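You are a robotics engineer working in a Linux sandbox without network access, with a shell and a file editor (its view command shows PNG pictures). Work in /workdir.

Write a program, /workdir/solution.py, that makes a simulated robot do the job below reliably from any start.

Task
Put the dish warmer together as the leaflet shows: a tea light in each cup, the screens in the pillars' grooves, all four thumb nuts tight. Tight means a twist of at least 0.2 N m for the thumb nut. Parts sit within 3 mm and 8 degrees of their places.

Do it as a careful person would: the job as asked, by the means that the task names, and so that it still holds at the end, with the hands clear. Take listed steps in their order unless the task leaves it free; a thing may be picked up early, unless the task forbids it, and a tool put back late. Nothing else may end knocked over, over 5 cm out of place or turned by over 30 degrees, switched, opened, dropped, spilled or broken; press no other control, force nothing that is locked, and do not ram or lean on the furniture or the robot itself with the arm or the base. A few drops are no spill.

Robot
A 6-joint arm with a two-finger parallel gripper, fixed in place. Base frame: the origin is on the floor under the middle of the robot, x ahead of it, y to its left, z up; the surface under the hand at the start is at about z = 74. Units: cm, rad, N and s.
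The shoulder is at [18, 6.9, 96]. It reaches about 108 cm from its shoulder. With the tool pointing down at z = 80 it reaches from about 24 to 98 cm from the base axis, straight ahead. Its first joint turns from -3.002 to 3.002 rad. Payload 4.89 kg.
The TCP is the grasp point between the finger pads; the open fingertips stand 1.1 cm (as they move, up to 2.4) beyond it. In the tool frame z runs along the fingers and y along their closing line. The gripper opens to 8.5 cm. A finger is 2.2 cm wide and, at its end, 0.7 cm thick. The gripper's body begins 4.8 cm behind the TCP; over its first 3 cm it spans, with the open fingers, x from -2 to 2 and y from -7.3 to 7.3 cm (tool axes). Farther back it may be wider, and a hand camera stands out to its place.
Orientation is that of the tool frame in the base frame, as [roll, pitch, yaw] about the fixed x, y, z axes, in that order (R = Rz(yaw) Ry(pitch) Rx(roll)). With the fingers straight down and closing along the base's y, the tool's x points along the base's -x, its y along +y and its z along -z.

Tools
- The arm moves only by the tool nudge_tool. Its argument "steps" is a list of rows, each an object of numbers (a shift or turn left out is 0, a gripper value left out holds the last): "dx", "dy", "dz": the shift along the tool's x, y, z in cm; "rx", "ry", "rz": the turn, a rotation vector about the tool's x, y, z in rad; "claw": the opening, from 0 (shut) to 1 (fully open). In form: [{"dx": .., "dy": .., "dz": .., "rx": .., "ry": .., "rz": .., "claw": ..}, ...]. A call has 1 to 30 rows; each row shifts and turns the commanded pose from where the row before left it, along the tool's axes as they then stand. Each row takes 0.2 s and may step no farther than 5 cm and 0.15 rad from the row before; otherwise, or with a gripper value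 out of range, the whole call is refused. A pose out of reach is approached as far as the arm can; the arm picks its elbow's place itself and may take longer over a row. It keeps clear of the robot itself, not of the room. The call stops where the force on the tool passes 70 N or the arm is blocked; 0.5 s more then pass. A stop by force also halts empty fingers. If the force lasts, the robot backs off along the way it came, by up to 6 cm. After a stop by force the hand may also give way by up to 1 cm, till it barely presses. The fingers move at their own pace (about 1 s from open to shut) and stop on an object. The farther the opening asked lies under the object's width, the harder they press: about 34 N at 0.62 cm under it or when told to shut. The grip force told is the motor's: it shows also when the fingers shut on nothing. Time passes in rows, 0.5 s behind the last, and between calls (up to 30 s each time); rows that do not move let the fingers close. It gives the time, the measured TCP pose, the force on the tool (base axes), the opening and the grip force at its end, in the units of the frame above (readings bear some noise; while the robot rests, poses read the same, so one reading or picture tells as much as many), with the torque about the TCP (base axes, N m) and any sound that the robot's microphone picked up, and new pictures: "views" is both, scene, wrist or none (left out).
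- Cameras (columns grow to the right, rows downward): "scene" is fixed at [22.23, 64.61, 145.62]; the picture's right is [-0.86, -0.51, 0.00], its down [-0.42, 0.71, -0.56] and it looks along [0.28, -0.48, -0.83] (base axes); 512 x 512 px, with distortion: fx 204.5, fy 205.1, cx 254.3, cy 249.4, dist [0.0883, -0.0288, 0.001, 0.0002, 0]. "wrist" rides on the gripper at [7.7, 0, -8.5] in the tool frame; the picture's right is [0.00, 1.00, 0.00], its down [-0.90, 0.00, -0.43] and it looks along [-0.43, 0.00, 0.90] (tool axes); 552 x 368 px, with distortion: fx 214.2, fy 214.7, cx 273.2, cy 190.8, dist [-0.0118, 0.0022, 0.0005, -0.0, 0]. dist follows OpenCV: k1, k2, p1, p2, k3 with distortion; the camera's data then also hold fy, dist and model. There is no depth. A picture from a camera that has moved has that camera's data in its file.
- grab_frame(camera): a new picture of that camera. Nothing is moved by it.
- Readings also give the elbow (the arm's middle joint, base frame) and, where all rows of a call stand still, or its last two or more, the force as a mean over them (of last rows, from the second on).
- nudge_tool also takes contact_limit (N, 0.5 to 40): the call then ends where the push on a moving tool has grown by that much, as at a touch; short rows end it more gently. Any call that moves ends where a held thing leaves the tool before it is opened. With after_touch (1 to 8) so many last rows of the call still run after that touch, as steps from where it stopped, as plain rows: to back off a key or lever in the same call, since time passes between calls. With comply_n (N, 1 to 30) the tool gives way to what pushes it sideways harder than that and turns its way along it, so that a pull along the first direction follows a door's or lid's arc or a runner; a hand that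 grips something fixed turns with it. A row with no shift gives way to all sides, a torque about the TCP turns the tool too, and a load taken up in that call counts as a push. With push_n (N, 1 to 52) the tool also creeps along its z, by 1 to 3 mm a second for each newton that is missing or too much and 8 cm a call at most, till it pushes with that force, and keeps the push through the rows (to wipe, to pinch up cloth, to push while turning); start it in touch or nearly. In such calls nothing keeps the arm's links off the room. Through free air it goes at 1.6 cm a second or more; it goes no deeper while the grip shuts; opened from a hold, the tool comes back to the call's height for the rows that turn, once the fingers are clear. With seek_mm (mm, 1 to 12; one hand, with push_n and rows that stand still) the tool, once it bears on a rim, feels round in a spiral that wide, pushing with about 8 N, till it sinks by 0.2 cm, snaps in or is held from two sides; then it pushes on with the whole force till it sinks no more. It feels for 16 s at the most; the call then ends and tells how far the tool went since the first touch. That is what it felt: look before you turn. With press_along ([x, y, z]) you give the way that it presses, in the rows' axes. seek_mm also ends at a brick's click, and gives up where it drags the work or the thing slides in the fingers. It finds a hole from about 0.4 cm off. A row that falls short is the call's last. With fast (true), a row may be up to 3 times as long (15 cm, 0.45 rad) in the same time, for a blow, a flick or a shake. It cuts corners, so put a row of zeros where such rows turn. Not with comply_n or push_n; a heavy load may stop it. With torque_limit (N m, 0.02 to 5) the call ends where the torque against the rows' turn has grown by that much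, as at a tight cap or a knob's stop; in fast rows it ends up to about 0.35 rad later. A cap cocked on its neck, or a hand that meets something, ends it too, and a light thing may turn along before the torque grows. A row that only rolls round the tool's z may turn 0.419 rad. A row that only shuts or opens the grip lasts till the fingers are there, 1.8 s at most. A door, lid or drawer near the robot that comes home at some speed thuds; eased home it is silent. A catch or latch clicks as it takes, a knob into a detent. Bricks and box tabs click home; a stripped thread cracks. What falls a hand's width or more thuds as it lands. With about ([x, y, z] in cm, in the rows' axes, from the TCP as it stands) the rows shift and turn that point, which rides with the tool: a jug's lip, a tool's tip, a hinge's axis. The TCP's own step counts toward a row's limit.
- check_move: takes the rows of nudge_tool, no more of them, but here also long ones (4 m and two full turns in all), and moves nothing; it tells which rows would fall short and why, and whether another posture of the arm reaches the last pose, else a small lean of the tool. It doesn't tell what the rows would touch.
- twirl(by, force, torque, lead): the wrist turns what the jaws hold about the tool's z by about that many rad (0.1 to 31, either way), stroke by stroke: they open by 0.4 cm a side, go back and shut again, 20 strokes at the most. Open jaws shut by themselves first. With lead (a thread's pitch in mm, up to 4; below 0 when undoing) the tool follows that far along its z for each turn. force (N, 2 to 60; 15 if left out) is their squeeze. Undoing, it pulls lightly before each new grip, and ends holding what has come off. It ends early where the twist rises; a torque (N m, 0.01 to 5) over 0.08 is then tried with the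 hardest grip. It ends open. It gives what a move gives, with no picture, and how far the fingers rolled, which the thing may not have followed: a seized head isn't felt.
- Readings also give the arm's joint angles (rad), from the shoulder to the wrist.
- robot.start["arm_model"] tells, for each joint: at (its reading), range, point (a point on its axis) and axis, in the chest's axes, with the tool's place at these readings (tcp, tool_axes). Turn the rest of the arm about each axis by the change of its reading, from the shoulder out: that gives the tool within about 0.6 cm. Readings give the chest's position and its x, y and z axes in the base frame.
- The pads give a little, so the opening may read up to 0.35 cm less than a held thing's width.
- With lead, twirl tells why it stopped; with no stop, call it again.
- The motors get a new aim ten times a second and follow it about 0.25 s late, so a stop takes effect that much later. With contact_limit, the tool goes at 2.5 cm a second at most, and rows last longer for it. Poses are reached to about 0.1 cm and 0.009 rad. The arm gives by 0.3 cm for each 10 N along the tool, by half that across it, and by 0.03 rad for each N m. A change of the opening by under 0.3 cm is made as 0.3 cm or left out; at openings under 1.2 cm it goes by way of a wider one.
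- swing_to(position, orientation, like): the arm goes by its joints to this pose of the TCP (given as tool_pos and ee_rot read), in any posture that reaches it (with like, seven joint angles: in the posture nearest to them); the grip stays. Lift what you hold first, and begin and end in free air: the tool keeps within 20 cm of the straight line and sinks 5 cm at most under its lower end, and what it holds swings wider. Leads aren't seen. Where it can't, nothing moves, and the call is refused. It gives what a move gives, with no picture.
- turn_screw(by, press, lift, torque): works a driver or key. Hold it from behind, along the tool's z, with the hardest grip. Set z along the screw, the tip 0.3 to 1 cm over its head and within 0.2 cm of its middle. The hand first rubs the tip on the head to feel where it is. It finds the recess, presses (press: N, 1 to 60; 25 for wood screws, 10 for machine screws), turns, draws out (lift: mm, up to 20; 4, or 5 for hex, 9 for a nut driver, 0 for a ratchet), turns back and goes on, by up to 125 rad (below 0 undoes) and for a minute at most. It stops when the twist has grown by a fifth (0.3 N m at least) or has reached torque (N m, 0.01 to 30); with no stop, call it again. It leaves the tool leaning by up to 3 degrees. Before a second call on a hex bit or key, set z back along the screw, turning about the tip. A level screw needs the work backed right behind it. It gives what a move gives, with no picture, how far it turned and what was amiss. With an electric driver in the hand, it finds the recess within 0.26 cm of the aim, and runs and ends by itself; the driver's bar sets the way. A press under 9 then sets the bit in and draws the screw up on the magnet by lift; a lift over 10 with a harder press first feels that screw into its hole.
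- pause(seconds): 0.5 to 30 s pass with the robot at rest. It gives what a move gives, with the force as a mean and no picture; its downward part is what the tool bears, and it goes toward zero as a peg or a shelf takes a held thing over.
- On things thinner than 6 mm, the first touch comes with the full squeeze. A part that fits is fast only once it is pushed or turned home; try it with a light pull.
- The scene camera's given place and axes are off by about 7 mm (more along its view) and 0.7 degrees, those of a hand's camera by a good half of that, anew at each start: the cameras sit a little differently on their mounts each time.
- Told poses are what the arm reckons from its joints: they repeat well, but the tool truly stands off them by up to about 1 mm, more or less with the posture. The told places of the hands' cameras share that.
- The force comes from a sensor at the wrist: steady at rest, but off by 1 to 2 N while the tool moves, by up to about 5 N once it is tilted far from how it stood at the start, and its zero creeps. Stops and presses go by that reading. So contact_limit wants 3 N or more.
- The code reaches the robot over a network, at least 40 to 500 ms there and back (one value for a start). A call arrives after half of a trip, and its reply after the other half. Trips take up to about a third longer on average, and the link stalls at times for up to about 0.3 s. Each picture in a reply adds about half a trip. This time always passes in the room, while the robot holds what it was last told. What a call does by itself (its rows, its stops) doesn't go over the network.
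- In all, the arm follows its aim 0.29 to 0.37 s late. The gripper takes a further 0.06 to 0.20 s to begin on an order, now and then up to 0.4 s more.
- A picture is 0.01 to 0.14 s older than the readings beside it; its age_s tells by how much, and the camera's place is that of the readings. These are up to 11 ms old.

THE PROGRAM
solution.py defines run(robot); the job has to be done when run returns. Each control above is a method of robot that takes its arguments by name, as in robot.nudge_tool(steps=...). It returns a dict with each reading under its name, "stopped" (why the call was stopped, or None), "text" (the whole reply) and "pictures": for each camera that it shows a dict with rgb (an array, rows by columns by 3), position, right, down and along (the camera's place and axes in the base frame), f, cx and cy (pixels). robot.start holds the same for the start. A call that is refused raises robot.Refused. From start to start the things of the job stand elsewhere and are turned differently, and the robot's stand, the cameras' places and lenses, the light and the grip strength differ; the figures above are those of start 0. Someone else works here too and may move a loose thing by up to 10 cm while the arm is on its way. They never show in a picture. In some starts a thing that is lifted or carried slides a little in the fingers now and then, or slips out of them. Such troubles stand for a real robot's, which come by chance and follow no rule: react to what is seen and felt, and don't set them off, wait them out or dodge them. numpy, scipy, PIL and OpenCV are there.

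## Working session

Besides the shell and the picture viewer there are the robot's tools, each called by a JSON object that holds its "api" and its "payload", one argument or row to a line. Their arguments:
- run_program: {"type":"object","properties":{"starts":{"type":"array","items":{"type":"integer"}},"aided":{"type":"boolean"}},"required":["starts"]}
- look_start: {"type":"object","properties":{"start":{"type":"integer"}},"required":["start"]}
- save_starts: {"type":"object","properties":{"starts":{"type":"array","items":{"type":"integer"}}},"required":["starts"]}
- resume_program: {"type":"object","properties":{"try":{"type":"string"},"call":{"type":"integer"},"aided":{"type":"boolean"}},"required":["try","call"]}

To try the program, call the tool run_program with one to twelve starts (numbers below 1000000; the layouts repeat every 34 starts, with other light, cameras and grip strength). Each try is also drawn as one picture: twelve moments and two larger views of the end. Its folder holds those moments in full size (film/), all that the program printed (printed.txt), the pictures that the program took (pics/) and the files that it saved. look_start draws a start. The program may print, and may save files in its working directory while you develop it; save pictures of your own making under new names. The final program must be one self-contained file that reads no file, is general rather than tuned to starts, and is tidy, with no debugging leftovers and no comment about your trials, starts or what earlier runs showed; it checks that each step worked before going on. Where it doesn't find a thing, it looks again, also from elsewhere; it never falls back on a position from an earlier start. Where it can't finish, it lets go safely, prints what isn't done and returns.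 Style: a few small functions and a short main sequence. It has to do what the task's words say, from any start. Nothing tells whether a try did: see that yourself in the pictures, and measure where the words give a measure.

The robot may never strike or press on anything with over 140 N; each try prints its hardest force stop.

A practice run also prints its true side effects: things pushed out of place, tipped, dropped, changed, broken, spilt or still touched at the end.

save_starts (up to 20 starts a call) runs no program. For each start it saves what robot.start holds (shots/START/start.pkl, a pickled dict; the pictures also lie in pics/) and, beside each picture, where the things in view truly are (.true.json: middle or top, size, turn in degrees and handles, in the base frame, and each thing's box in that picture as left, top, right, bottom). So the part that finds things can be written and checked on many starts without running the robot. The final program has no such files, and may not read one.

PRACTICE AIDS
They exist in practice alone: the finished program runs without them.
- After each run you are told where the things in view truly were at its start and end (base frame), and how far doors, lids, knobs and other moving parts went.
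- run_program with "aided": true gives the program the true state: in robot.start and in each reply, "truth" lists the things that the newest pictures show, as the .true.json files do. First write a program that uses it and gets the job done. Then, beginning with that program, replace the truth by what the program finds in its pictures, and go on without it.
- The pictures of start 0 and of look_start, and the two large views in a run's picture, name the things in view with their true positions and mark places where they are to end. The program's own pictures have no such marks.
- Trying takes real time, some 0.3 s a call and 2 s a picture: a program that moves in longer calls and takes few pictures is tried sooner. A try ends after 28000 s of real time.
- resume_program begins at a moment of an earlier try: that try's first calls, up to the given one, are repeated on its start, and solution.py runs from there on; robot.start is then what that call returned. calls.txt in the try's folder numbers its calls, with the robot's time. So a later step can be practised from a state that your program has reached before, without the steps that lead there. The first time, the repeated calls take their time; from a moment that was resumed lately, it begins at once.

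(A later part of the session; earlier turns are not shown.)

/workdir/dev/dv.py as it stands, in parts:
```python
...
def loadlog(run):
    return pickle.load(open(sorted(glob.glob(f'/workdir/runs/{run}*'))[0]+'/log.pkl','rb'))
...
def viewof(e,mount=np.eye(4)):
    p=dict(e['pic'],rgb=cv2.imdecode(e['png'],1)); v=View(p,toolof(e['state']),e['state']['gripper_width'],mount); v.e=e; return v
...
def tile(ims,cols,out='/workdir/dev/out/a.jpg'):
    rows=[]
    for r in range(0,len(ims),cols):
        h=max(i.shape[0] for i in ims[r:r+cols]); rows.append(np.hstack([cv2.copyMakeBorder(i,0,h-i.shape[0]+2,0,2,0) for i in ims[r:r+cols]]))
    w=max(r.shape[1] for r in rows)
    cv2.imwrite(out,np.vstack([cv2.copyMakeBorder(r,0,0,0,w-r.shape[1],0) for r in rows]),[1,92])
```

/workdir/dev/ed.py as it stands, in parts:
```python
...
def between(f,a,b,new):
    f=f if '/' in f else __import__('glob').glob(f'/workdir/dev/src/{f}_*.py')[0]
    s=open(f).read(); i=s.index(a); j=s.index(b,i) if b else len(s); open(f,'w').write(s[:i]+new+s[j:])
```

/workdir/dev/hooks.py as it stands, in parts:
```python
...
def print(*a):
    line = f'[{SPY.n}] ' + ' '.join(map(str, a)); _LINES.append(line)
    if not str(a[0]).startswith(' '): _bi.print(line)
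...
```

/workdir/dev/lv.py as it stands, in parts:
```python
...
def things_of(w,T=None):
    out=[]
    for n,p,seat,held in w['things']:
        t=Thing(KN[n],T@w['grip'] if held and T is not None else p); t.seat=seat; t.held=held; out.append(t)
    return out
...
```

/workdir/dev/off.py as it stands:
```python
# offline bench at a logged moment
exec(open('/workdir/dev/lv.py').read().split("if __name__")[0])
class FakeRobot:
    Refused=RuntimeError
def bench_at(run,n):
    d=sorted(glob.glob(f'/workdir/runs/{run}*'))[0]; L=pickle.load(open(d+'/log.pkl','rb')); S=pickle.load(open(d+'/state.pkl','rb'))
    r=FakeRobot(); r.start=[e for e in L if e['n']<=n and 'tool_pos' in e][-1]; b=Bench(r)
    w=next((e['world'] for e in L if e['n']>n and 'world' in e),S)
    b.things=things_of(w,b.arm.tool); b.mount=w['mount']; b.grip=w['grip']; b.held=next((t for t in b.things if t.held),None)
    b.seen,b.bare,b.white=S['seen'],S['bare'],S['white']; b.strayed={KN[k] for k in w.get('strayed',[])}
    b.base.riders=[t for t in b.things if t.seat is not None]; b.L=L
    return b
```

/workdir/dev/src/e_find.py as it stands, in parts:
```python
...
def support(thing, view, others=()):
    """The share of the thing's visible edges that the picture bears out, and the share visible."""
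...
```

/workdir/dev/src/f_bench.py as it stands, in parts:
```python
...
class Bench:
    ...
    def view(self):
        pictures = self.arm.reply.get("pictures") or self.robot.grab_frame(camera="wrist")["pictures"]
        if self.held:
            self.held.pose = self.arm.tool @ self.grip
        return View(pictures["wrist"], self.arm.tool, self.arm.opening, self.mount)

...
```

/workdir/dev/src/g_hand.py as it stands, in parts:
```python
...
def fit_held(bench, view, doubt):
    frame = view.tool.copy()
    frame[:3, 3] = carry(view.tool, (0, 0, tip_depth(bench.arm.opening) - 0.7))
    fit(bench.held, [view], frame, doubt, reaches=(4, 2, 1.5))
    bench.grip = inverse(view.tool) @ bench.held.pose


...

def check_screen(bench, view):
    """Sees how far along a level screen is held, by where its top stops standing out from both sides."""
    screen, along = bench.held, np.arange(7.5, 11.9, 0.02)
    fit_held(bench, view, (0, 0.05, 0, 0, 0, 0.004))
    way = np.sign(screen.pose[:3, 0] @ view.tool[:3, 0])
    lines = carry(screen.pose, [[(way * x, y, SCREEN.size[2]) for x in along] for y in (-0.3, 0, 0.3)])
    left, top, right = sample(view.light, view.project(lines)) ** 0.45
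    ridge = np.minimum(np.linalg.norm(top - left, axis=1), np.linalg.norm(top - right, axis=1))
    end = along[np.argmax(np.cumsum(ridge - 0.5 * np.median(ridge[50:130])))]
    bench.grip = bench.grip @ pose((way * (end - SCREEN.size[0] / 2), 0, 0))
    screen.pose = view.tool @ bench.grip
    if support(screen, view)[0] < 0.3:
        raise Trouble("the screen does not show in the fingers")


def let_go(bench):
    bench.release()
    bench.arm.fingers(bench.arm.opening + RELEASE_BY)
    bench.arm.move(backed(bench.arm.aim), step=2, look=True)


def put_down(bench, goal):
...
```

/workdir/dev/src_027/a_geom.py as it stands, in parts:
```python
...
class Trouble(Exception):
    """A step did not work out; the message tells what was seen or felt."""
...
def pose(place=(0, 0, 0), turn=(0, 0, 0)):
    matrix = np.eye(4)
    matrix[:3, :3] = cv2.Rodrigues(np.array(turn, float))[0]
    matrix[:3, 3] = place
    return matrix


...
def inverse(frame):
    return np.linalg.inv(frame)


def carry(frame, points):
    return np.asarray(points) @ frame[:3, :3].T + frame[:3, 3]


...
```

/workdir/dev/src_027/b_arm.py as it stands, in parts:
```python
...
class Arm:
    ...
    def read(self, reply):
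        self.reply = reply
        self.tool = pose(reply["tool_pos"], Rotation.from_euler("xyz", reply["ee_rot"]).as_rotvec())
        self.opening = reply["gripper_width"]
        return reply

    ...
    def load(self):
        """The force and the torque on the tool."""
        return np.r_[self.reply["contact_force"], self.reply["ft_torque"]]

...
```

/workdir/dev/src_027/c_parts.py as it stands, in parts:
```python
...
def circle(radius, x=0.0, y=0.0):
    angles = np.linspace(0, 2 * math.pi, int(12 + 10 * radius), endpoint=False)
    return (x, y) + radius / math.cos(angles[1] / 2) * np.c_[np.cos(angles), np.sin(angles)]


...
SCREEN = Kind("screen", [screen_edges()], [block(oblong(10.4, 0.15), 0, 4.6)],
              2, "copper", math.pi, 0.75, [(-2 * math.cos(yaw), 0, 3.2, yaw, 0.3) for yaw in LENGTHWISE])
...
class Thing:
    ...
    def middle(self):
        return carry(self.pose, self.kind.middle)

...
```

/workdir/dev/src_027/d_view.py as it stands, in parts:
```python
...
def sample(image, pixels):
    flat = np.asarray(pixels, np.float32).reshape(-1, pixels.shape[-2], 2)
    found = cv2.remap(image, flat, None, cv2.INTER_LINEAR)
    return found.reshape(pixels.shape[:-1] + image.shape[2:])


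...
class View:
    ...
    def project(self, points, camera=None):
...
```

```bash
cd /workdir && cat dev/dv.py | head -40; python3 - <<'E'
import pickle,numpy as np
L=pickle.load(open('runs/028_start48/log.pkl','rb'))
for e in L:
    if 190<=e['n']<=250:
        kw=e['kw']; st=kw.get('steps',[])
        s=np.array([[r.get(k,0) for k in ('dx','dy','dz','rx','ry','rz')] for r in st]).sum(0) if st else ''
        print(e['n'],e['stack'][-3:],len(st),np.round(s,3) if len(st) else '',e.get('tool_pos'),e.get('ee_rot'),e.get('contact_force'),e.get('ft_torque'),(e.get('stopped') or '')[:30])
E
```

```text
import sys,pickle,glob,time,math
import numpy as np,cv2
np.set_printoptions(precision=3,suppress=True,linewidth=170)
for _f in sorted(glob.glob('/workdir/dev/src/[a-z]_*.py')): exec(compile(open(_f).read(),_f,'exec'))
NAMES={'candle cup':CUP,'tea light':TEA,'grooved pillar':PILLAR,'wind screen':SCREEN,'top grate':GRATE,'thumb nut':NUT,'warmer base':BASE}
def loadlog(run):
    return pickle.load(open(sorted(glob.glob(f'/workdir/runs/{run}*'))[0]+'/log.pkl','rb'))
def toolof(s): return pose(s['tool_pos'],Rotation.from_euler('xyz',s['ee_rot']).as_rotvec())
def viewof(e,mount=np.eye(4)):
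    p=dict(e['pic'],rgb=cv2.imdecode(e['png'],1)); v=View(p,toolof(e['state']),e['state']['gripper_width'],mount); v.e=e; return v
def tthing(t):
    k=NAMES[t['name']]; p=upright(t['centre'][0],t['centre'][1],t['foot_top_z'][0],math.radians(t['yaw']))
    return Thing(k,p@pose((-0.35,0,0)) if k is PILLAR else p)
def draw(v,things,sc=3,pad=14,box=None,others=()):
    uv=[v.project(v.edges(t,others)[0]) for t in things]; uv=np.vstack(uv+[np.zeros((0,2))]); h,w=v.clear.shape
    if box is None:
        if len(uv)==0: box=(0,0,w,h)
        else: box=(*np.clip(uv.min(0)-pad,0,[w-2,h-2]).astype(int),*np.clip(uv.max(0)+pad,2,[w,h]).astype(int))
    x0,y0,x1,y1=box
    im=cv2.resize(v.picture['rgb'][y0:y1,x0:x1,::-1],None,fx=sc,fy=sc,interpolation=cv2.INTER_CUBIC)
    for p in uv: cv2.circle(im,tuple(((p-[x0,y0]+.5)*sc-.5).round().astype(int).tolist()),1 if sc>2 else 0,(0,255,0),-1)
    return im
def tile(ims,cols,out='/workdir/dev/out/a.jpg'):
    rows=[]
    for r in range(0,len(ims),cols):
        h=max(i.shape[0] for i in ims[r:r+cols]); rows.append(np.hstack([cv2.copyMakeBorder(i,0,h-i.shape[0]+2,0,2,0) for i in ims[r:r+cols]]))
    w=max(r.shape[1] for r in rows)
    cv2.imwrite(out,np.vstack([cv2.copyMakeBorder(r,0,0,0,w-r.shape[1],0) for r in rows]),[1,92])
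190 ['install', 'let_go'] 2 [0. 0. 0. 0. 0. 0.] [74.52, -31.55, 80.9] [-3.14, -0.002, 0.813] [0.1, 0.2, -0.1] [-0.04, 0.01, 0.0] 
191 ['install', 'let_go'] 6 [ 0.  0. -7. -0.  0. -0.] [74.5, -31.52, 87.88] [-3.14, -0.002, 0.813] [0.1, 0.4, -0.6] [-0.05, 0.01, -0.01] 
192 ['install', 'check_seat'] 12 [-1.111e+00  1.385e+00 -1.180e-01  1.000e-03 -2.000e-03 -1.298e+00] [75.83, -33.0, 88.01] [-3.142, -0.004, 2.114] [-0.1, 0.5, -0.2] [-0.08, 0.0, 0.0] 
193 ['install', 'take_one', 'take'] 7 [11.514 27.318 -0.742 -0.046 -0.346 -0.266] [90.38, -7.2, 87.63] [-3.14, 0.351, 2.382] [0.5, 0.2, -1.6] [-0.09, -0.02, -0.04] 
194 ['install', 'take_one', 'take'] 3 [ 0.368  0.009  0.984 -0.    -0.    -0.   ] [90.39, -7.04, 86.6] [-3.14, 0.351, 2.382] [0.4, -0.1, -1.1] [-0.04, -0.02, -0.01] 
195 ['install', 'take_one', 'take'] 4 [-0.294  0.146 -0.406  0.005  0.18   0.021] [90.61, -7.01, 87.11] [-3.138, 0.168, 2.361] [0.2, -0.1, -1.0] [-0.03, -0.02, -0.01] 
196 ['install', 'take_one', 'take'] 4 [ 0.071 -0.003  0.48   0.    -0.18   0.   ] [90.63, -7.09, 86.61] [3.141, 0.351, 2.36] [0.7, 0.0, -1.2] [-0.07, 0.02, -0.04] 
197 ['install', 'take_one', 'take'] 1 [-0.     0.016  0.003  0.     0.    -0.   ] [90.63, -7.1, 86.62] [3.141, 0.351, 2.36] [0.8, 0.2, -1.3] [-0.09, 0.02, -0.05] 
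198 ['install', 'take_one', 'take'] 5 [0.000e+00 2.000e-03 7.005e+00 0.000e+00 0.000e+00 0.000e+00] [92.33, -8.78, 80.07] [-3.141, 0.349, 2.36] [0.5, 0.0, -1.1] [-0.04, 0.01, -0.03] 
199 ['take_one', 'take', 'shut_on'] 2 [0. 0. 0. 0. 0. 0.] [92.32, -8.78, 80.07] [3.142, 0.351, 2.36] [0.4, 0.1, -0.9] [-0.08, 0.0, -0.04] 
200 ['install', 'put_screen', 'bring'] 2 [-1.029  0.    -2.818  0.    -0.     0.   ] [92.32, -8.77, 83.05] [3.141, 0.349, 2.36] [0.4, 0.3, -2.4] [-0.11, -0.02, -0.05] 
201 ['install', 'put_screen', 'bring'] 4 [-4.851e+00  1.000e-03 -1.329e+01  0.000e+00  0.000e+00  0.000e+00] [92.34, -8.8, 97.12] [3.141, 0.349, 2.36] [0.8, 0.4, -2.4] [-0.13, 0.02, -0.05] 
202 ['install', 'put_screen', 'bring'] 15 [ 9.787 -8.279 -4.403 -0.226  0.218 -1.608] [80.31, -17.13, 101.15] [3.14, 0.003, -2.32] [0.6, 0.2, -1.1] [-0.02, 0.1, -0.02] 
203 ['install', 'put_screen', 'bring'] 6 [ 5.7430e+00  5.4710e+00  1.1085e+01 -1.0000e-03 -3.5000e-01 -0.0000e+00] [73.41, -16.55, 89.42] [3.142, 0.349, -2.319] [-0.8, 0.1, -1.5] [0.03, -0.1, -0.03] 
204 ['install', 'put_screen', 'bring'] 1 [ 0.046 -0.001 -0.01  -0.    -0.    -0.   ] [73.33, -16.59, 89.35] [3.14, 0.349, -2.319] [-0.3, 0.2, -1.4] [0.01, -0.03, -0.01] 
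205 ['level_screen', 'lower', 'lower'] 1 [ 0.159 -1.757  0.469  0.    -0.    -0.   ] [74.71, -17.75, 88.88] [3.14, 0.349, -2.319] [-1.0, 0.1, -1.7] [0.02, -0.13, -0.04] 
206 ['level_screen', 'lower', 'lower'] 10 [ 3.158e+00 -3.000e-03  8.643e+00  0.000e+00  0.000e+00 -0.000e+00] [74.63, -17.77, 80.67] [3.141, 0.353, -2.319] [-0.5, -0.1, -0.3] [0.14, -0.17, -0.02] stopped in row 10: the force o
207 ['install', 'put_screen', 'level_screen'] 6 [-2.400e+00  4.000e-03 -6.576e+00  0.000e+00  0.000e+00 -0.000e+00] [74.63, -17.74, 87.62] [3.14, 0.349, -2.32] [-0.7, -0.1, -2.0] [0.07, -0.12, -0.04] 
208 ['install', 'put_screen', 'aim_at'] 1 [ 0.114  1.745  0.126 -0.    -0.003  0.006] [73.34, -16.77, 87.53] [-3.136, 0.347, -2.33] [1.1, -2.9, -2.1] [-0.01, -0.18, -0.39] 
209 ['install', 'put_screen', 'aim_at'] 1 [ 0.002  0.007  0.029 -0.    -0.     0.04 ] [73.35, -16.59, 87.42] [3.124, 0.347, -2.367] [-0.6, -0.6, -1.4] [0.09, -0.12, -0.04] 
210 ['install', 'put_screen', 'aim_at'] 1 [-0.003 -0.002 -0.016 -0.    -0.    -0.04 ] [73.34, -16.73, 87.55] [-3.138, 0.353, -2.332] [0.0, -3.2, -1.2] [-0.03, -0.24, -0.41] 
211 ['install', 'put_screen', 'aim_at'] 1 [ 0.001  0.004  0.021 -0.     0.     0.04 ] [73.28, -16.67, 87.41] [3.123, 0.353, -2.365] [0.0, -0.5, -1.3] [0.01, -0.12, -0.12] 
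212 ['install', 'put_screen', 'aim_at'] 1 [-0.011 -0.001 -0.009  0.     0.    -0.04 ] [73.36, -16.75, 87.54] [3.142, 0.349, -2.33] [0.5, -4.1, -1.3] [-0.05, -0.24, -0.5] 
213 ['install', 'put_screen', 'aim_at'] 1 [-0.002  0.007  0.013 -0.    -0.     0.04 ] [73.29, -16.68, 87.5] [3.124, 0.351, -2.361] [-0.1, -0.8, -1.8] [0.01, -0.09, -0.12] 
214 ['install', 'put_screen', 'aim_at'] 1 [-0.005  0.     0.007  0.     0.    -0.04 ] [73.36, -16.73, 87.48] [3.14, 0.349, -2.333] [1.6, -2.5, -1.4] [-0.03, -0.27, -0.46] 
215 ['install', 'put_screen', 'aim_at'] 1 [-0.004  0.006  0.003 -0.    -0.     0.04 ] [73.27, -16.63, 87.46] [3.124, 0.351, -2.365] [-0.2, -1.0, -0.9] [0.01, -0.12, -0.12] 
216 ['install', 'put_screen', 'aim_at'] 1 [-0.005 -0.004  0.    -0.    -0.    -0.04 ] [73.35, -16.74, 87.48] [3.141, 0.349, -2.332] [1.7, -2.1, -1.7] [-0.05, -0.24, -0.46] 
217 ['install', 'put_screen', 'aim_at'] 1 [-0.005  0.006  0.003 -0.    -0.     0.04 ] [73.35, -16.59, 87.45] [3.122, 0.349, -2.363] [-0.1, -0.9, -1.8] [0.01, -0.12, -0.14] 
218 ['install', 'put_screen', 'aim_at'] 1 [ 0.001 -0.001 -0.003  0.    -0.    -0.04 ] [73.32, -16.74, 87.48] [-3.138, 0.353, -2.33] [1.2, -3.5, -2.1] [-0.12, -0.21, -0.54] 
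219 ['install', 'put_screen', 'aim_at'] 1 [-0.007  0.004  0.004 -0.     0.     0.04 ] [73.37, -16.61, 87.48] [3.126, 0.353, -2.36] [-0.4, -1.4, -1.8] [0.04, -0.18, -0.16] 
220 ['install', 'put_screen', 'aim_at'] 1 [ 0.002  0.001  0.     0.    -0.    -0.04 ] [73.42, -16.66, 87.49] [-3.142, 0.353, -2.334] [2.2, -2.2, -1.3] [-0.05, -0.25, -0.49] 
221 ['install', 'put_screen', 'aim_at'] 1 [ 0.002  0.006  0.001 -0.     0.     0.04 ] [73.38, -16.61, 87.47] [3.124, 0.353, -2.359] [0.0, -1.0, -1.6] [0.03, -0.15, -0.14] 
222 ['install', 'put_screen', 'aim_at'] 1 [ 0.002  0.001 -0.001  0.    -0.    -0.04 ] [73.4, -16.63, 87.48] [3.14, 0.352, -2.335] [2.6, -2.6, -1.7] [-0.03, -0.23, -0.5] 
223 ['install', 'put_screen', 'aim_at'] 1 [ 0.003  0.003 -0.    -0.    -0.     0.04 ] [73.34, -16.56, 87.46] [3.123, 0.352, -2.367] [-0.1, -0.9, -1.5] [0.05, -0.15, -0.13] 
224 ['install', 'put_screen', 'aim_at'] 1 [ 0.002 -0.004 -0.002  0.    -0.    -0.04 ] [73.41, -16.63, 87.47] [-3.14, 0.352, -2.332] [2.8, -2.8, -1.9] [0.0, -0.21, -0.5] 
225 ['aim_at', 'lower', 'lower'] 1 [-0.002  0.038 -0.001 -0.     0.    -0.   ] [73.4, -16.62, 87.47] [-3.14, 0.352, -2.332] [2.5, -2.7, -1.8] [-0.02, -0.23, -0.51] 
226 ['put_screen', 'lower', 'lower'] 2 [ 0.452  0.002  1.219  0.     0.    -0.   ] [73.33, -16.76, 86.91] [3.14, 0.355, -2.335] [0.2, -3.6, -1.4] [-0.05, -0.14, -0.39] stopped in row 2: the force on
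227 ['put_screen', 'lower', 'lower'] 1 [-0.66  -0.006 -1.843  0.     0.     0.   ] [73.26, -16.59, 88.76] [3.138, 0.352, -2.318] [-0.6, -0.2, -1.8] [0.06, -0.11, -0.03] 
228 ['level_screen', 'lower', 'lower'] 1 [-0.065 -1.788 -0.084  0.     0.     0.   ] [74.55, -17.79, 88.91] [3.14, 0.352, -2.318] [-0.9, 0.2, -1.6] [0.0, -0.11, -0.04] 
229 ['level_screen', 'lower', 'lower'] 10 [ 3.183 -0.016  8.651 -0.    -0.    -0.   ] [74.63, -17.8, 80.67] [3.14, 0.352, -2.318] [-1.3, -0.2, 0.1] [-0.06, 0.04, -0.04] stopped in row 10: the force o
230 ['install', 'put_screen', 'level_screen'] 6 [-2.419  0.016 -6.569 -0.    -0.    -0.   ] [74.63, -17.78, 87.65] [3.14, 0.352, -2.318] [-0.5, -0.7, -2.2] [0.16, -0.09, 0.01] 
231 ['install', 'put_screen', 'aim_at'] 1 [2.000e-03 1.714e+00 1.980e-01 1.000e-03 1.000e-03 0.000e+00] [73.44, -16.69, 87.49] [-3.136, 0.353, -2.328] [1.8, -2.3, -2.2] [-0.04, -0.19, -0.43] 
232 ['install', 'put_screen', 'aim_at'] 1 [-0.003  0.005  0.011 -0.     0.     0.04 ] [73.36, -16.58, 87.5] [3.128, 0.354, -2.365] [-0.9, -0.1, -1.7] [0.02, -0.18, -0.07] 
233 ['install', 'put_screen', 'aim_at'] 1 [-0.001 -0.005  0.01  -0.     0.    -0.04 ] [73.46, -16.68, 87.5] [-3.14, 0.354, -2.334] [1.6, -1.5, -1.6] [-0.04, -0.25, -0.41] 
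234 ['install', 'put_screen', 'aim_at'] 1 [-0.001  0.006  0.008 -0.     0.     0.04 ] [73.4, -16.59, 87.46] [3.126, 0.354, -2.36] [0.0, -0.6, -1.6] [0.05, -0.12, -0.11] 
235 ['install', 'put_screen', 'aim_at'] 1 [-0.003 -0.001 -0.001  0.     0.    -0.04 ] [73.43, -16.62, 87.48] [-3.141, 0.353, -2.334] [2.3, -1.9, -1.6] [-0.08, -0.23, -0.47] 
236 ['install', 'put_screen', 'aim_at'] 1 [-0.002  0.002  0.002 -0.     0.     0.04 ] [73.38, -16.57, 87.46] [3.124, 0.355, -2.36] [0.3, -0.9, -1.7] [0.03, -0.11, -0.13] 
237 ['install', 'put_screen', 'aim_at'] 1 [-0.003 -0.003 -0.001  0.     0.    -0.04 ] [73.44, -16.62, 87.46] [3.14, 0.355, -2.335] [2.0, -2.1, -1.5] [-0.05, -0.24, -0.46] 
238 ['install', 'put_screen', 'aim_at'] 1 [-0.002  0.002 -0.001 -0.     0.     0.04 ] [73.39, -16.56, 87.44] [3.123, 0.354, -2.362] [-0.1, -0.9, -1.2] [0.0, -0.13, -0.16] 
239 ['install', 'put_screen', 'aim_at'] 1 [-0.003 -0.003 -0.003  0.     0.    -0.04 ] [73.45, -16.61, 87.46] [-3.14, 0.352, -2.33] [2.5, -2.0, -1.6] [-0.12, -0.24, -0.54] 
240 ['install', 'put_screen', 'aim_at'] 1 [-0.001  0.002 -0.001 -0.     0.     0.04 ] [73.39, -16.56, 87.45] [3.124, 0.355, -2.36] [0.1, -1.1, -1.6] [0.02, -0.16, -0.18] 
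241 ['install', 'put_screen', 'aim_at'] 1 [-0.002 -0.003 -0.002  0.     0.    -0.04 ] [73.45, -16.61, 87.46] [-3.141, 0.354, -2.333] [1.9, -2.4, -1.6] [0.0, -0.26, -0.47] 
242 ['install', 'put_screen', 'aim_at'] 1 [-0.001  0.002 -0.001 -0.     0.     0.04 ] [73.4, -16.55, 87.44] [3.124, 0.354, -2.359] [0.3, -0.6, -1.6] [-0.01, -0.13, -0.16] 
243 ['install', 'put_screen', 'aim_at'] 1 [-0.001 -0.003 -0.003  0.     0.    -0.04 ] [73.49, -16.64, 87.43] [3.138, 0.355, -2.334] [2.0, -2.0, -1.6] [-0.06, -0.22, -0.45] 
244 ['install', 'put_screen', 'aim_at'] 1 [-0.002  0.006 -0.003 -0.     0.     0.04 ] [73.42, -16.57, 87.43] [3.122, 0.354, -2.361] [0.0, -0.7, -1.6] [0.0, -0.17, -0.17] 
245 ['install', 'put_screen', 'aim_at'] 1 [-0.001 -0.001 -0.003  0.     0.    -0.04 ] [73.46, -16.61, 87.45] [-3.142, 0.354, -2.332] [2.9, -2.4, -1.4] [-0.07, -0.18, -0.52] 
246 ['install', 'put_screen', 'aim_at'] 1 [-0.001  0.003 -0.002 -0.     0.     0.04 ] [73.42, -16.56, 87.44] [3.126, 0.354, -2.36] [0.6, -1.2, -1.4] [0.03, -0.08, -0.14] 
247 ['install', 'put_screen', 'aim_at'] 1 [-0.    -0.002 -0.003  0.     0.    -0.04 ] [73.49, -16.63, 87.43] [3.139, 0.355, -2.334] [2.0, -2.0, -1.5] [-0.04, -0.23, -0.47] 
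248 ['aim_at', 'lower', 'lower'] 1 [ 0.017  0.014 -0.005  0.     0.     0.   ] [73.49, -16.63, 87.43] [3.14, 0.354, -2.332] [1.9, -2.3, -1.6] [-0.01, -0.22, -0.44] 
249 ['put_screen', 'lower', 'lower'] 2 [ 0.443  0.007  1.218  0.    -0.     0.   ] [73.46, -16.67, 86.82] [-3.138, 0.353, -2.332] [0.8, -1.7, -1.4] [0.02, -0.26, -0.37] stopped in row 2: the force on
250 ['put_screen', 'lower', 'lower'] 2 [-0.714  0.037 -1.92   0.    -0.    -0.   ] [73.32, -16.55, 88.86] [3.135, 0.355, -2.316] [-0.9, 0.0, -2.2] [0.05, -0.14, -0.05] 
```

```bash
cd /workdir && python3 dev/lv.py 028_start48 2 1.3 197 199 203 207 && grep -n "screen" runs/028_start48/lines.txt | head -20; ls runs/028_start48 runs/028_start48/film
```

```text
78:[199]     screen [ 1.2   0.06 -0.44] [ 0.    -0.    -0.001] [0.73 0.68] at [0.72 0.06 5.56]
81:[206]     lower screen -1 -> 0.0 True [-0.5, -0.1, -0.3] [0.14, -0.17, -0.02]
82:[207]     screen [-0.04  0.    0.01] [-0.     0.    -0.006] [0.6  0.58] at [0.69 0.06 5.58]
83:[226]     lower screen 5.5 -> 6.24 True [0.2, -3.6, -1.4] [-0.05, -0.14, -0.39]
84:[229]     lower screen -1 -> -0.0 True [-1.3, -0.2, 0.1] [-0.06, 0.04, -0.04]
85:[230]     screen [-0.04  0.04  0.01] [ 0.     0.    -0.001] [0.72 0.66] at [0.65 0.11 5.59]
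86:[249]     lower screen 5.5 -> 6.15 True [0.8, -1.7, -1.4] [0.02, -0.26, -0.37]
87:[252]     lower screen -1 -> 0.0 True [-1.1, -0.1, -0.4] [0.13, -0.21, -0.01]
88:[253]     screen [-0.02 -0.02  0.01] [ 0. -0. -0.] [0.67 0.66] at [0.63 0.09 5.6 ]
89:[272]     lower screen 5.5 -> 6.21 True [1.7, -2.6, -2.0] [-0.05, -0.16, -0.44]
90:[275]     lower screen -1 -> -0.01 True [-0.8, -0.5, -0.4] [0.14, -0.2, -0.04]
91:[276]     screen [-0.02 -0.06  0.01] [-0.    -0.    -0.001] [0.57 0.6 ] at [0.61 0.03 5.59]
92:[295]     lower screen 5.5 -> 6.17 True [0.7, -3.0, -1.0] [-0.04, -0.2, -0.43]
93:[298]     lower screen -1 -> -0.01 True [-1.0, -0.4, -0.2] [0.13, -0.16, -0.01]
94:[299]     screen [ 0.04 -0.02 -0.01] [-0.     0.     0.001] [0.65 0.58] at [0.64 0.01 5.57]
95:[318]     lower screen 5.5 -> 6.22 True [1.3, -2.5, -2.5] [-0.07, -0.18, -0.46]
96:[321]     lower screen -1 -> 0.03 True [-1.5, -0.1, 0.7] [-0.16, 0.02, -0.04]
97:[322]     screen [-0.06  0.02  0.02] [ 0.    -0.     0.001] [0.61 0.55] at [0.6  0.03 5.61]
98:[341]     lower screen 5.5 -> 6.14 True [1.7, -2.1, -1.9] [-0.07, -0.13, -0.4]
99:[344]     lower screen -1 -> -0.02 True [-1.0, -0.1, -0.5] [0.04, -0.1, -0.03]
runs/028_start48:
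calls.txt
film
film.png
lines.txt
log.pkl
pics
printed.txt
solution.py
state.pkl

runs/028_start48/film:
00_0s.png
01_69s.png
02_131s.png
03_207s.png
04_323s.png
05_503s.png
06_766s.png
07_946s.png
08_1175s.png
09_1452s.png
10_1790s.png
11_2186s.png
```

View /workdir/dev/out/a.jpg

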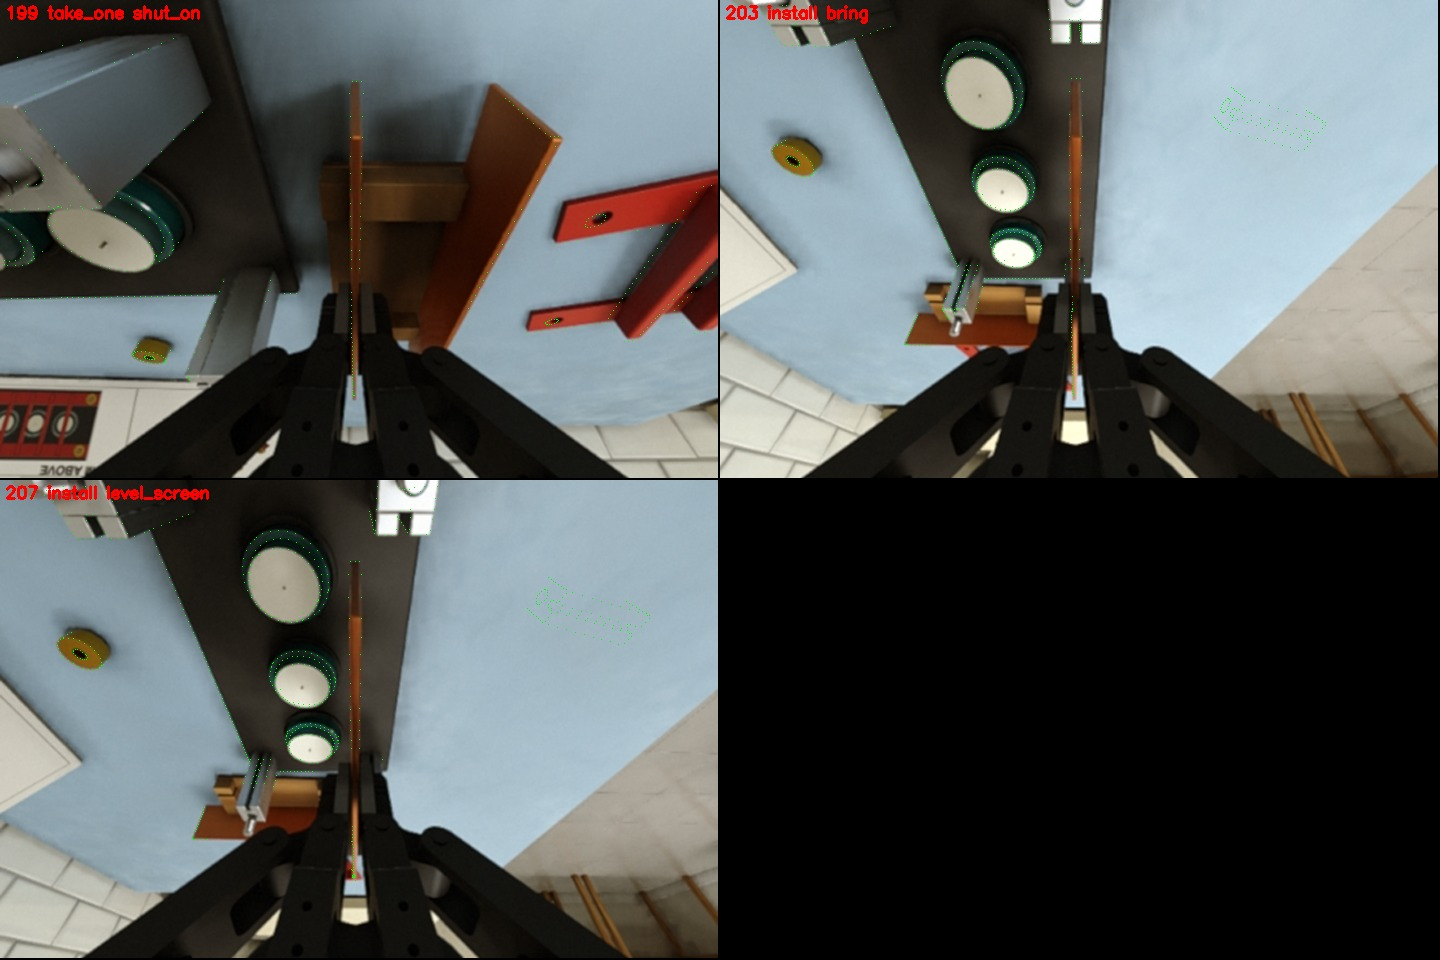

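```bash
cd /workdir && cat > dev/k27.py <<'E'
exec(open('/workdir/dev/off.py').read())
def end_of(screen,view):
    along=np.arange(7.5,12.6,0.02)
    way = np.sign(screen.pose[:3, 0] @ view.tool[:3, 0])
    lines = carry(screen.pose, [[(way * x, y, SCREEN.size[2]) for x in along] for y in (-0.3, 0, 0.3)])
    left, top, right = sample(view.light, view.project(lines)) ** 0.45
    ridge = np.minimum(np.linalg.norm(top - left, axis=1), np.linalg.norm(top - right, axis=1))
    end = along[np.argmax(np.cumsum(ridge - 0.5 * np.median(ridge[50:130])))]
    eye=carry(inverse(screen.pose),view.camera[:3,3])*(way,1,1)
    e2=min(end, eye[0]+(end-eye[0])*eye[2]/(eye[2]-4.6))
    return end,e2,eye
for run in sys.argv[1:]:
    L=loadlog(run); P=[e for e in L if 'png' in e and 'world' in e]
    for i,e in enumerate(P[:-1]):
        if e['stack'][-1] in('shut_on','level_screen'):
            w=e['world']; v=viewof(e,w['mount']); T=things_of(w,v.tool)
            S=[t for t in T if t.kind is SCREEN]
            if e['stack'][-1]=='shut_on':
                S=[t for t in S if math.dist(t.middle[:2],v.tool[:2,3])<4]
                S=sorted(S,key=lambda t:abs(carry(inverse(v.tool),t.middle)[1]))[:1]
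            else: S=[t for t in S if t.held]
            for s in S:
                end,e2,eye=end_of(s,v); print(run,e['n'],e['stack'][-1],round(end,2),round(e2,2),eye.round(2),(inverse(v.tool)@s.pose)[:3,3].round(2))
E
python3 dev/k27.py 028_start48 028_start52 028_start50 028_start47 028_start49 | awk 'NR<5 || NR%1==0' | head -70; grep -v "^\[[0-9]*\]  " runs/028_start50/lines.txt
```

```text
028_start48 199 shut_on 11.68 10.48 [13.42  0.05 11.3 ] [-0.48  0.02  6.  ]
028_start48 207 level_screen 10.34 9.11 [12.13  0.06 11.27] [0.73 0.06 5.56]
028_start48 230 level_screen 10.34 9.11 [12.13 -0.04 11.28] [0.69 0.06 5.57]
028_start48 253 level_screen 10.38 9.15 [12.17  0.03 11.26] [0.65 0.11 5.59]
028_start48 276 level_screen 10.32 9.05 [12.16  0.11 11.3 ] [0.63 0.09 5.58]
028_start48 299 level_screen 10.44 9.23 [12.2   0.09 11.32] [0.6  0.03 5.58]
028_start48 322 level_screen 10.32 9.1 [12.11  0.04 11.34] [0.65 0.01 5.59]
028_start48 345 level_screen 10.38 9.16 [12.16  0.1  11.31] [0.59 0.03 5.6 ]
028_start48 368 level_screen 10.42 9.21 [12.19  0.12 11.3 ] [0.57 0.02 5.6 ]
028_start48 391 level_screen 10.38 9.17 [12.14  0.12 11.33] [0.56 0.   5.59]
028_start48 414 level_screen 10.36 9.17 [12.12  0.22 11.4 ] [0.55 0.   5.6 ]
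028_start48 437 level_screen 10.4 9.21 [12.17  0.2  11.42] [ 0.51 -0.03  5.62]
028_start48 454 level_screen 10.42 9.24 [12.17  0.24 11.4 ] [ 0.49 -0.04  5.61]
028_start48 485 shut_on 10.32 10.32 [10.27 -0.   14.93] [-2.07  0.02  5.67]
028_start48 493 level_screen 10.42 10.42 [10.3   0.05 14.91] [-2.14  0.03  5.7 ]
028_start52 215 shut_on 10.54 9.17 [12.33 -0.09 10.58] [-0.53 -0.01  5.93]
028_start52 223 level_screen 10.48 9.08 [12.26 -0.04 10.44] [-0.37  0.    5.88]
028_start52 246 level_screen 10.42 9.0 [12.22 -0.   10.41] [-0.3  -0.    5.84]
028_start52 269 level_screen 10.4 8.93 [12.24 -0.03 10.36] [-0.28 -0.04  5.83]
028_start52 292 level_screen 10.42 8.92 [12.27 -0.01 10.29] [-0.27 -0.05  5.82]
028_start52 315 level_screen 10.4 8.9 [12.26  0.03 10.3 ] [-0.25 -0.08  5.8 ]
028_start52 338 level_screen 10.4 8.89 [12.27  0.05 10.28] [-0.26 -0.11  5.79]
028_start52 361 level_screen 10.38 8.86 [12.24  0.03 10.23] [-0.27 -0.11  5.76]
028_start52 384 level_screen 10.36 8.84 [12.23  0.11 10.28] [-0.28 -0.11  5.77]
028_start52 407 level_screen 10.44 8.93 [12.31  0.14 10.28] [-0.33 -0.13  5.81]
028_start52 430 level_screen 10.42 8.9 [12.29  0.15 10.26] [-0.3  -0.18  5.78]
028_start52 453 level_screen 10.4 8.86 [12.28  0.22 10.23] [-0.29 -0.19  5.76]
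028_start52 476 level_screen 10.44 8.88 [12.33  0.23 10.18] [-0.31 -0.22  5.76]
028_start52 495 shut_on 10.48 9.02 [12.41 -0.04 10.68] [-0.6  -0.1   6.03]
028_start52 529 shut_on 10.46 9.02 [12.34  0.03 10.62] [-0.49 -0.02  5.97]
028_start52 553 shut_on 10.48 9.03 [12.38  0.01 10.63] [-0.57  0.    5.98]
028_start52 577 shut_on 10.48 9.04 [12.35 -0.07 10.57] [-0.54 -0.01  5.9 ]
028_start52 601 shut_on 10.48 9.03 [12.37 -0.03 10.6 ] [-0.47  0.02  5.97]
028_start52 625 shut_on 10.5 9.07 [12.36 -0.01 10.59] [-0.48 -0.01  5.97]
028_start52 653 shut_on 10.48 9.07 [12.32 -0.05 10.59] [-0.46 -0.03  5.96]
028_start52 677 shut_on 10.46 9.01 [12.33 -0.01 10.54] [-0.47  0.06  5.95]
028_start52 701 shut_on 10.48 9.08 [12.31  0.05 10.59] [-0.52  0.04  5.93]
028_start50 195 shut_on 10.38 10.38 [ 9.52  0.2  13.3 ] [-2.01  0.01  5.73]
028_start50 212 shut_on 10.46 10.46 [ 9.49  0.25 13.17] [-2.   -0.03  5.59]
028_start50 231 shut_on 10.4 10.4 [ 9.34 -0.41 13.28] [-1.97 -0.    5.65]
028_start50 241 level_screen 10.44 10.44 [ 9.41 -0.25 13.26] [-1.94 -0.03  5.66]
028_start47 198 shut_on 10.36 10.36 [ 9.52 -0.05 13.93] [-1.9   0.03  5.64]
028_start47 210 level_screen 10.52 10.52 [ 9.73 -0.02 14.13] [-1.96  0.01  5.88]
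028_start47 225 shut_on 10.48 10.14 [11.07 -0.13 12.47] [-1.24  0.02  5.87]
028_start47 233 level_screen 10.46 10.09 [11.09  0.03 12.48] [-1.17  0.03  5.86]
028_start47 240 level_screen 10.28 9.99 [10.78 -0.16 12.5 ] [-0.89 -0.1   5.8 ]
028_start47 247 level_screen 10.38 10.13 [10.81 -0.07 12.53] [-1.04 -0.05  5.77]
028_start47 254 level_screen 10.4 10.21 [10.73 -0.1  12.57] [-1.06 -0.07  5.75]
028_start47 261 level_screen 10.34 10.2 [10.58 -0.07 12.67] [-1.07 -0.05  5.72]
028_start47 268 level_screen 10.28 10.1 [10.6  -0.07 12.68] [-1.13 -0.08  5.73]
028_start49 193 shut_on 10.34 10.34 [10.05  0.11 14.53] [-2.06 -0.03  5.64]
028_start49 213 level_screen 10.42 10.42 [10.17  0.15 14.48] [-2.12  0.01  5.64]
028_start49 225 shut_on 10.38 10.38 [ 9.99  0.19 14.55] [-2.07  0.05  5.64]
028_start49 233 level_screen 10.44 10.44 [10.07  0.14 14.55] [-2.08  0.01  5.65]
[134] Trouble: stopped in row 2: the held thing left the tool; the commanded pose is now the measured one.
[138] DROP grooved pillar bring tool [ 71.3 -40.5  82.7] from [ 71.4 -40.4] on base [ -8.2 -12.2   8.7] []
[196] Trouble: stopped in row 2: the held thing left the tool; the commanded pose is now the measured one.
[200] DROP wind screen bring tool [ 82.  -12.6  83.3] from [ 83.4 -14. ] on base [19.  -0.1  9.3] []
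[214] Trouble: stopped in row 1: the held thing left the tool; the commanded pose is now the measured one.
[218] DROP wind screen bring tool [ 82.  -12.5  83.5] from [ 83.4 -13.9] on base [19.1  0.   9.5] []
[255] Trouble: the screen is not where it was seen.
[264] Trouble: the screen is not where it was seen.
[277] Trouble: the screen is not where it was seen.
[286] Trouble: the screen cannot be gripped.
[294] Trouble: the screen is not where it was seen.
[307] Trouble: the screen is not where it was seen.
[316] Trouble: the screen is not where it was seen.
[329] Trouble: the screen is not where it was seen.
[337] Trouble: the screen is not where it was seen.
[350] Trouble: the screen is not where it was seen.
[356] Not in place: 1 x grate, 1 x screen, 4 x thumb nut
```

```bash
cd /workdir && cat > dev/k28.py <<'E'
exec(open('/workdir/dev/off.py').read())
ims=[]
for run,n in [a.split(':') for a in sys.argv[1:]]:
    L=loadlog(run); e=[e for e in L if e['n']==int(n)][0]
    w=e['world']; v=viewof(e,w['mount']); T=things_of(w,v.tool)
    S=[t for t in T if t.kind is SCREEN]; s=sorted(S,key=lambda t:abs(carry(inverse(v.tool),t.middle)[1]))[0]
    along=np.arange(7.5,12.6,0.02); way = np.sign(s.pose[:3, 0] @ v.tool[:3, 0])
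    lines = carry(s.pose, [[(way * x, y, SCREEN.size[2]) for x in along] for y in (-0.3, 0, 0.3)])
    left, top, right = sample(v.light, v.project(lines)) ** 0.45
    ridge = np.minimum(np.linalg.norm(top - left, axis=1), np.linalg.norm(top - right, axis=1))
    strip=carry(s.pose, [[(way * x, y, SCREEN.size[2]) for x in along] for y in np.arange(-0.8,0.8,0.02)])
    im=sample(v.picture['rgb'],v.project(strip))[...,::-1].copy()
    g=np.full((100,len(along),3),255,np.uint8)
    for i,r in enumerate(ridge): cv2.circle(g,(i,int(99-r*200)),1,(0,0,0),-1)
    cv2.putText(g,f'{run[-2:]} {n}',(150,15),0,0.5,(0,0,255),1)
    ims.append(cv2.resize(np.vstack([im,g]),None,fx=1.4,fy=1.4))
tile(ims,4)
E
python3 dev/k28.py 028_start48:199 028_start48:207 028_start48:276 028_start48:493 028_start52:215 028_start52:223 028_start52:361 028_start52:495 028_start47:225 028_start47:233 028_start47:268 028_start47:210 028_start49:213 028_start50:241 028_start50:195 028_start49:225
```

```text
(no output)
```

View /workdir/dev/out/a.jpg

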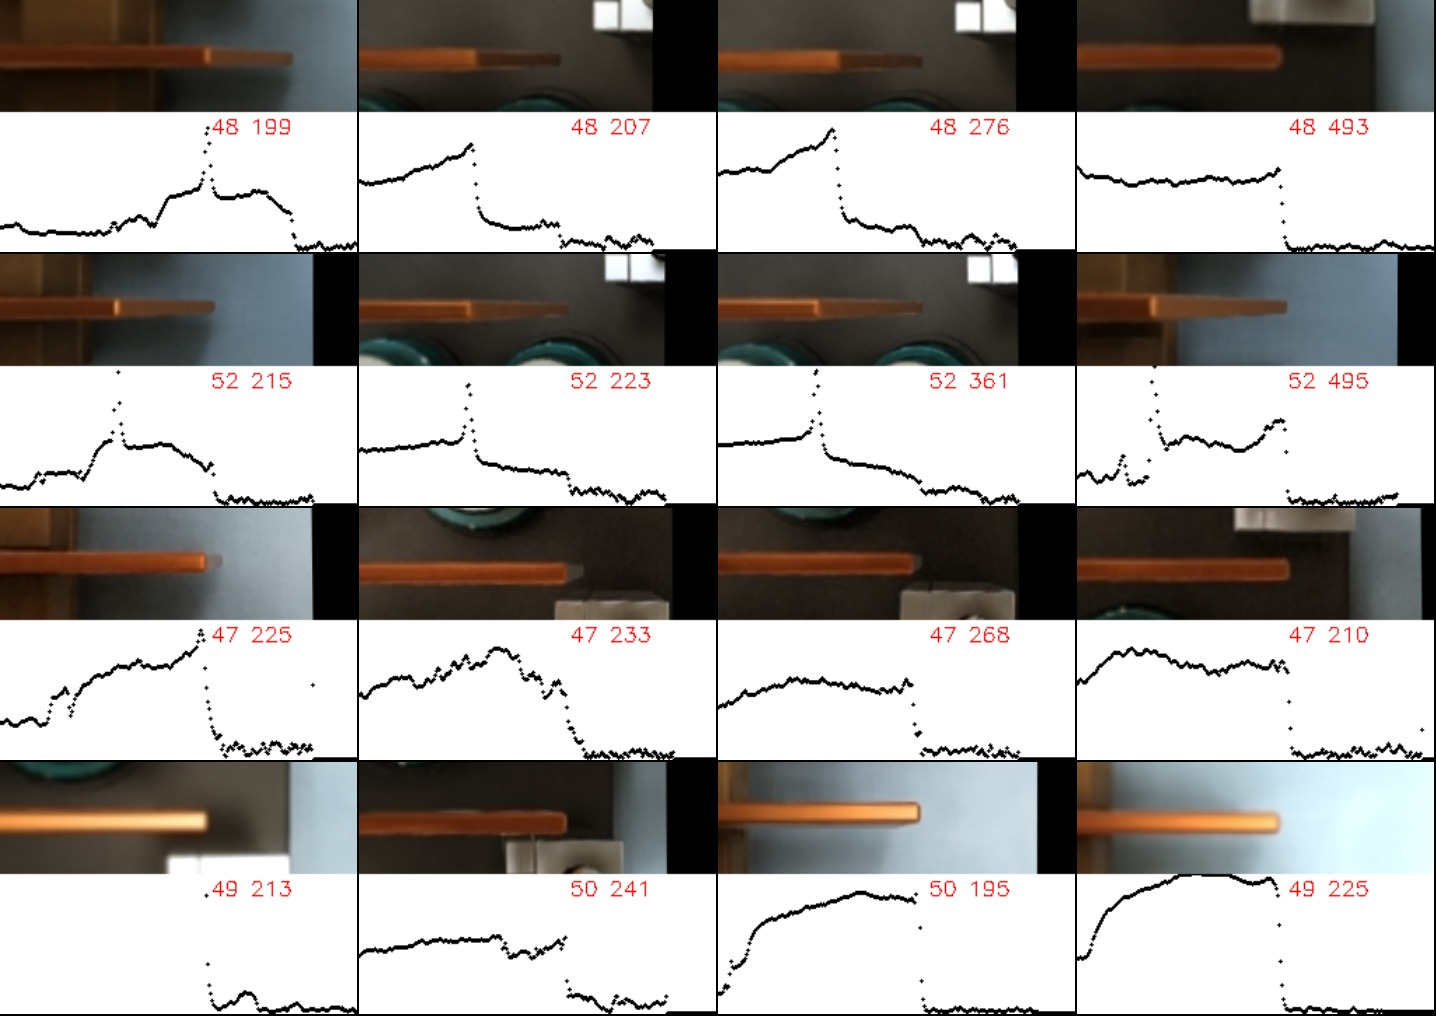

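```bash
cd /workdir && python3 - <<'E'
import sys; sys.path.insert(0,'dev')
from ed import *
between('g','def check_screen(bench, view):','def let_go(bench):','''def check_screen(bench, view):
    """Sees how far along a level screen is held, by where it stops standing out from both sides:
    at the corner of its top and, seen from beyond its end, again at that of its foot."""
    screen, along = bench.held, np.arange(8.3, 12.5, 0.02)
    fit_held(bench, view, (0, 0.05, 0, 0, 0, 0.004))
    way = np.sign(screen.pose[:3, 0] @ view.tool[:3, 0])
    lines = carry(screen.pose, [[(way * x, y, SCREEN.size[2]) for x in along] for y in (-0.3, 0, 0.3)])
    left, top, right = sample(view.light, view.project(lines)) ** 0.45
    ridge = np.minimum(np.linalg.norm(top - left, axis=1), np.linalg.norm(top - right, axis=1))
    before, after = (np.convolve(ridge, half, "valid") for half in np.repeat(np.eye(2)[::-1], 5, axis=1) / 5)
    ends, drops = along[4:-5] + 0.01, (before - after) / (before + after + 0.3)
    eye = carry(inverse(screen.pose), view.camera[:3, 3]) * (way, 1, 1)
    feet = ends + np.maximum(eye[0] - ends, 0) * SCREEN.size[2] / eye[2]
    end = ends[np.argmax(drops + 0.6 * np.interp(feet, ends, drops))]
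    bench.grip = bench.grip @ pose((way * (end - SCREEN.size[0] / 2), 0, 0))
    screen.pose = view.tool @ bench.grip
    if support(screen, view)[0] < 0.3:
        raise Trouble("the screen does not show in the fingers")


''')
E
cat dev/ed.py; grep -n "def let_go" -B4 dev/src/g_hand.py
cat > dev/k27.py <<'E'
exec(open('/workdir/dev/off.py').read())
class B: pass
for d in sorted(glob.glob('/workdir/runs/02[3-9]*')+glob.glob('/workdir/runs/03*')):
    run=d.split('/')[-1]
    try: L=loadlog(run)
    except Exception: continue
    P=[e for e in L if 'png' in e and 'world' in e]; out=[]
    for i,e in enumerate(P[:-1]):
        if e['stack'] and e['stack'][-1] in('shut_on','level_screen'):
            w=e['world']; v=viewof(e,w['mount']); T=things_of(w,v.tool)
            S=[t for t in T if t.kind is SCREEN]
            if e['stack'][-1]=='shut_on':
                S=[t for t in S if math.dist(t.middle[:2],v.tool[:2,3])<4]
                S=sorted(S,key=lambda t:abs(carry(inverse(v.tool),t.middle)[1]))[:1]
            else: S=[t for t in S if t.held]
            for s in S:
                b=B(); b.held=s; s.held=True; b.arm=B(); b.arm.opening=0.3; b.grip=inverse(v.tool)@s.pose
                try: check_screen(b,v)
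                except Trouble: pass
                out.append(f"{e['stack'][-1][0]}{b.grip[0,3]:.2f}/{P[i+1]['world']['grip'][0,3]:.2f}")
    if out: print(run,' '.join(out[:16]))
E
python3 dev/k27.py; python3 dev/lv.py 028_start50 3 0.95 193 197-200 210 215-218 228 247-250
```

```text
def sub(f,a,b,c=1):
    f=f if '/' in f else __import__('glob').glob(f'/workdir/dev/src/{f}_*.py')[0]
    s=open(f).read(); assert a in s,(f,a); open(f,'w').write(s.replace(a,b,c))
def between(f,a,b,new):
    f=f if '/' in f else __import__('glob').glob(f'/workdir/dev/src/{f}_*.py')[0]
    s=open(f).read(); i=s.index(a); j=s.index(b,i) if b else len(s); open(f,'w').write(s[:i]+new+s[j:])
156-    if support(screen, view)[0] < 0.3:
157-        raise Trouble("the screen does not show in the fingers")
158-
159-
160:def let_go(bench):
025_start8 l-2.04/-2.06
025_start9 l-2.02/-1.20 l-2.05/-2.07 l-2.03/-1.20 l-2.06/-1.23
026_start10 l-1.99/-2.02 l-2.03/-2.04
027_start8 l-1.93/-1.98 l-2.03/-2.06
028_start47 s-1.91/-1.96 l-1.81/-1.84 s-1.19/-1.17 l-1.10/-0.89 l-1.10/-1.04 l-1.17/-1.06 l-1.05/-1.07 l-1.12/-1.13 l-1.23/-1.24
028_start48 s-0.37/0.72 l-0.43/0.69 l-0.47/0.65 l-0.47/0.63 l-0.49/0.60 l-0.48/0.65 l-0.52/0.59 l-0.55/0.57 l-0.53/0.56 l-0.56/0.55 l-0.57/0.51 l-0.57/0.49 l-0.58/0.49 s-2.08/-2.14 l-2.09/-2.12
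028_start49 s-2.07/-2.12 l-2.07/-2.10 s-2.06/-2.08 l-2.01/-2.04
028_start50 s-2.00/-2.02 s-1.93/-1.94 s-1.94/-1.94 l-1.87/-1.88
028_start51 s-1.99/-2.02 l-1.99/-2.02 s-2.04/-2.06 l-2.07/-2.10
028_start52 s-1.63/-0.37 l-1.56/-0.30 l-1.60/-0.28 l-1.56/-0.27 l-1.56/-0.25 l-1.59/-0.26 l-1.57/-0.27 l-1.60/-0.28 l-1.65/-0.33 l-1.67/-0.30 l-1.65/-0.29 l-1.68/-0.31 l-1.64/-0.27 s-0.52/-0.48 s-0.42/-0.42 s-0.49/-0.46
028_start53 s-1.20/-1.19 l-0.96/-0.98 l-0.99/-1.03 l-1.00/-1.01 l-1.00/-1.04 l-1.03/-1.06 l-0.97/-1.01 l-0.98/-1.01 s-2.04/-2.06 l-2.01/-2.02
028_start54 s-1.99/-2.04 l-1.97/-2.00 s-2.04/-2.04 l-1.99/-2.02
028_start55 s-1.93/-1.96 l-1.91/-1.92 l-1.89/-1.90 l-1.85/-1.88 l-1.83/-1.84 l-1.81/-1.82 s-1.99/-2.00 l-1.97/-1.98 l-1.97/-1.98
028_start56 s-2.02/-2.02 l-1.95/-1.96 s-2.01/-2.00 l-1.99/-2.00
```

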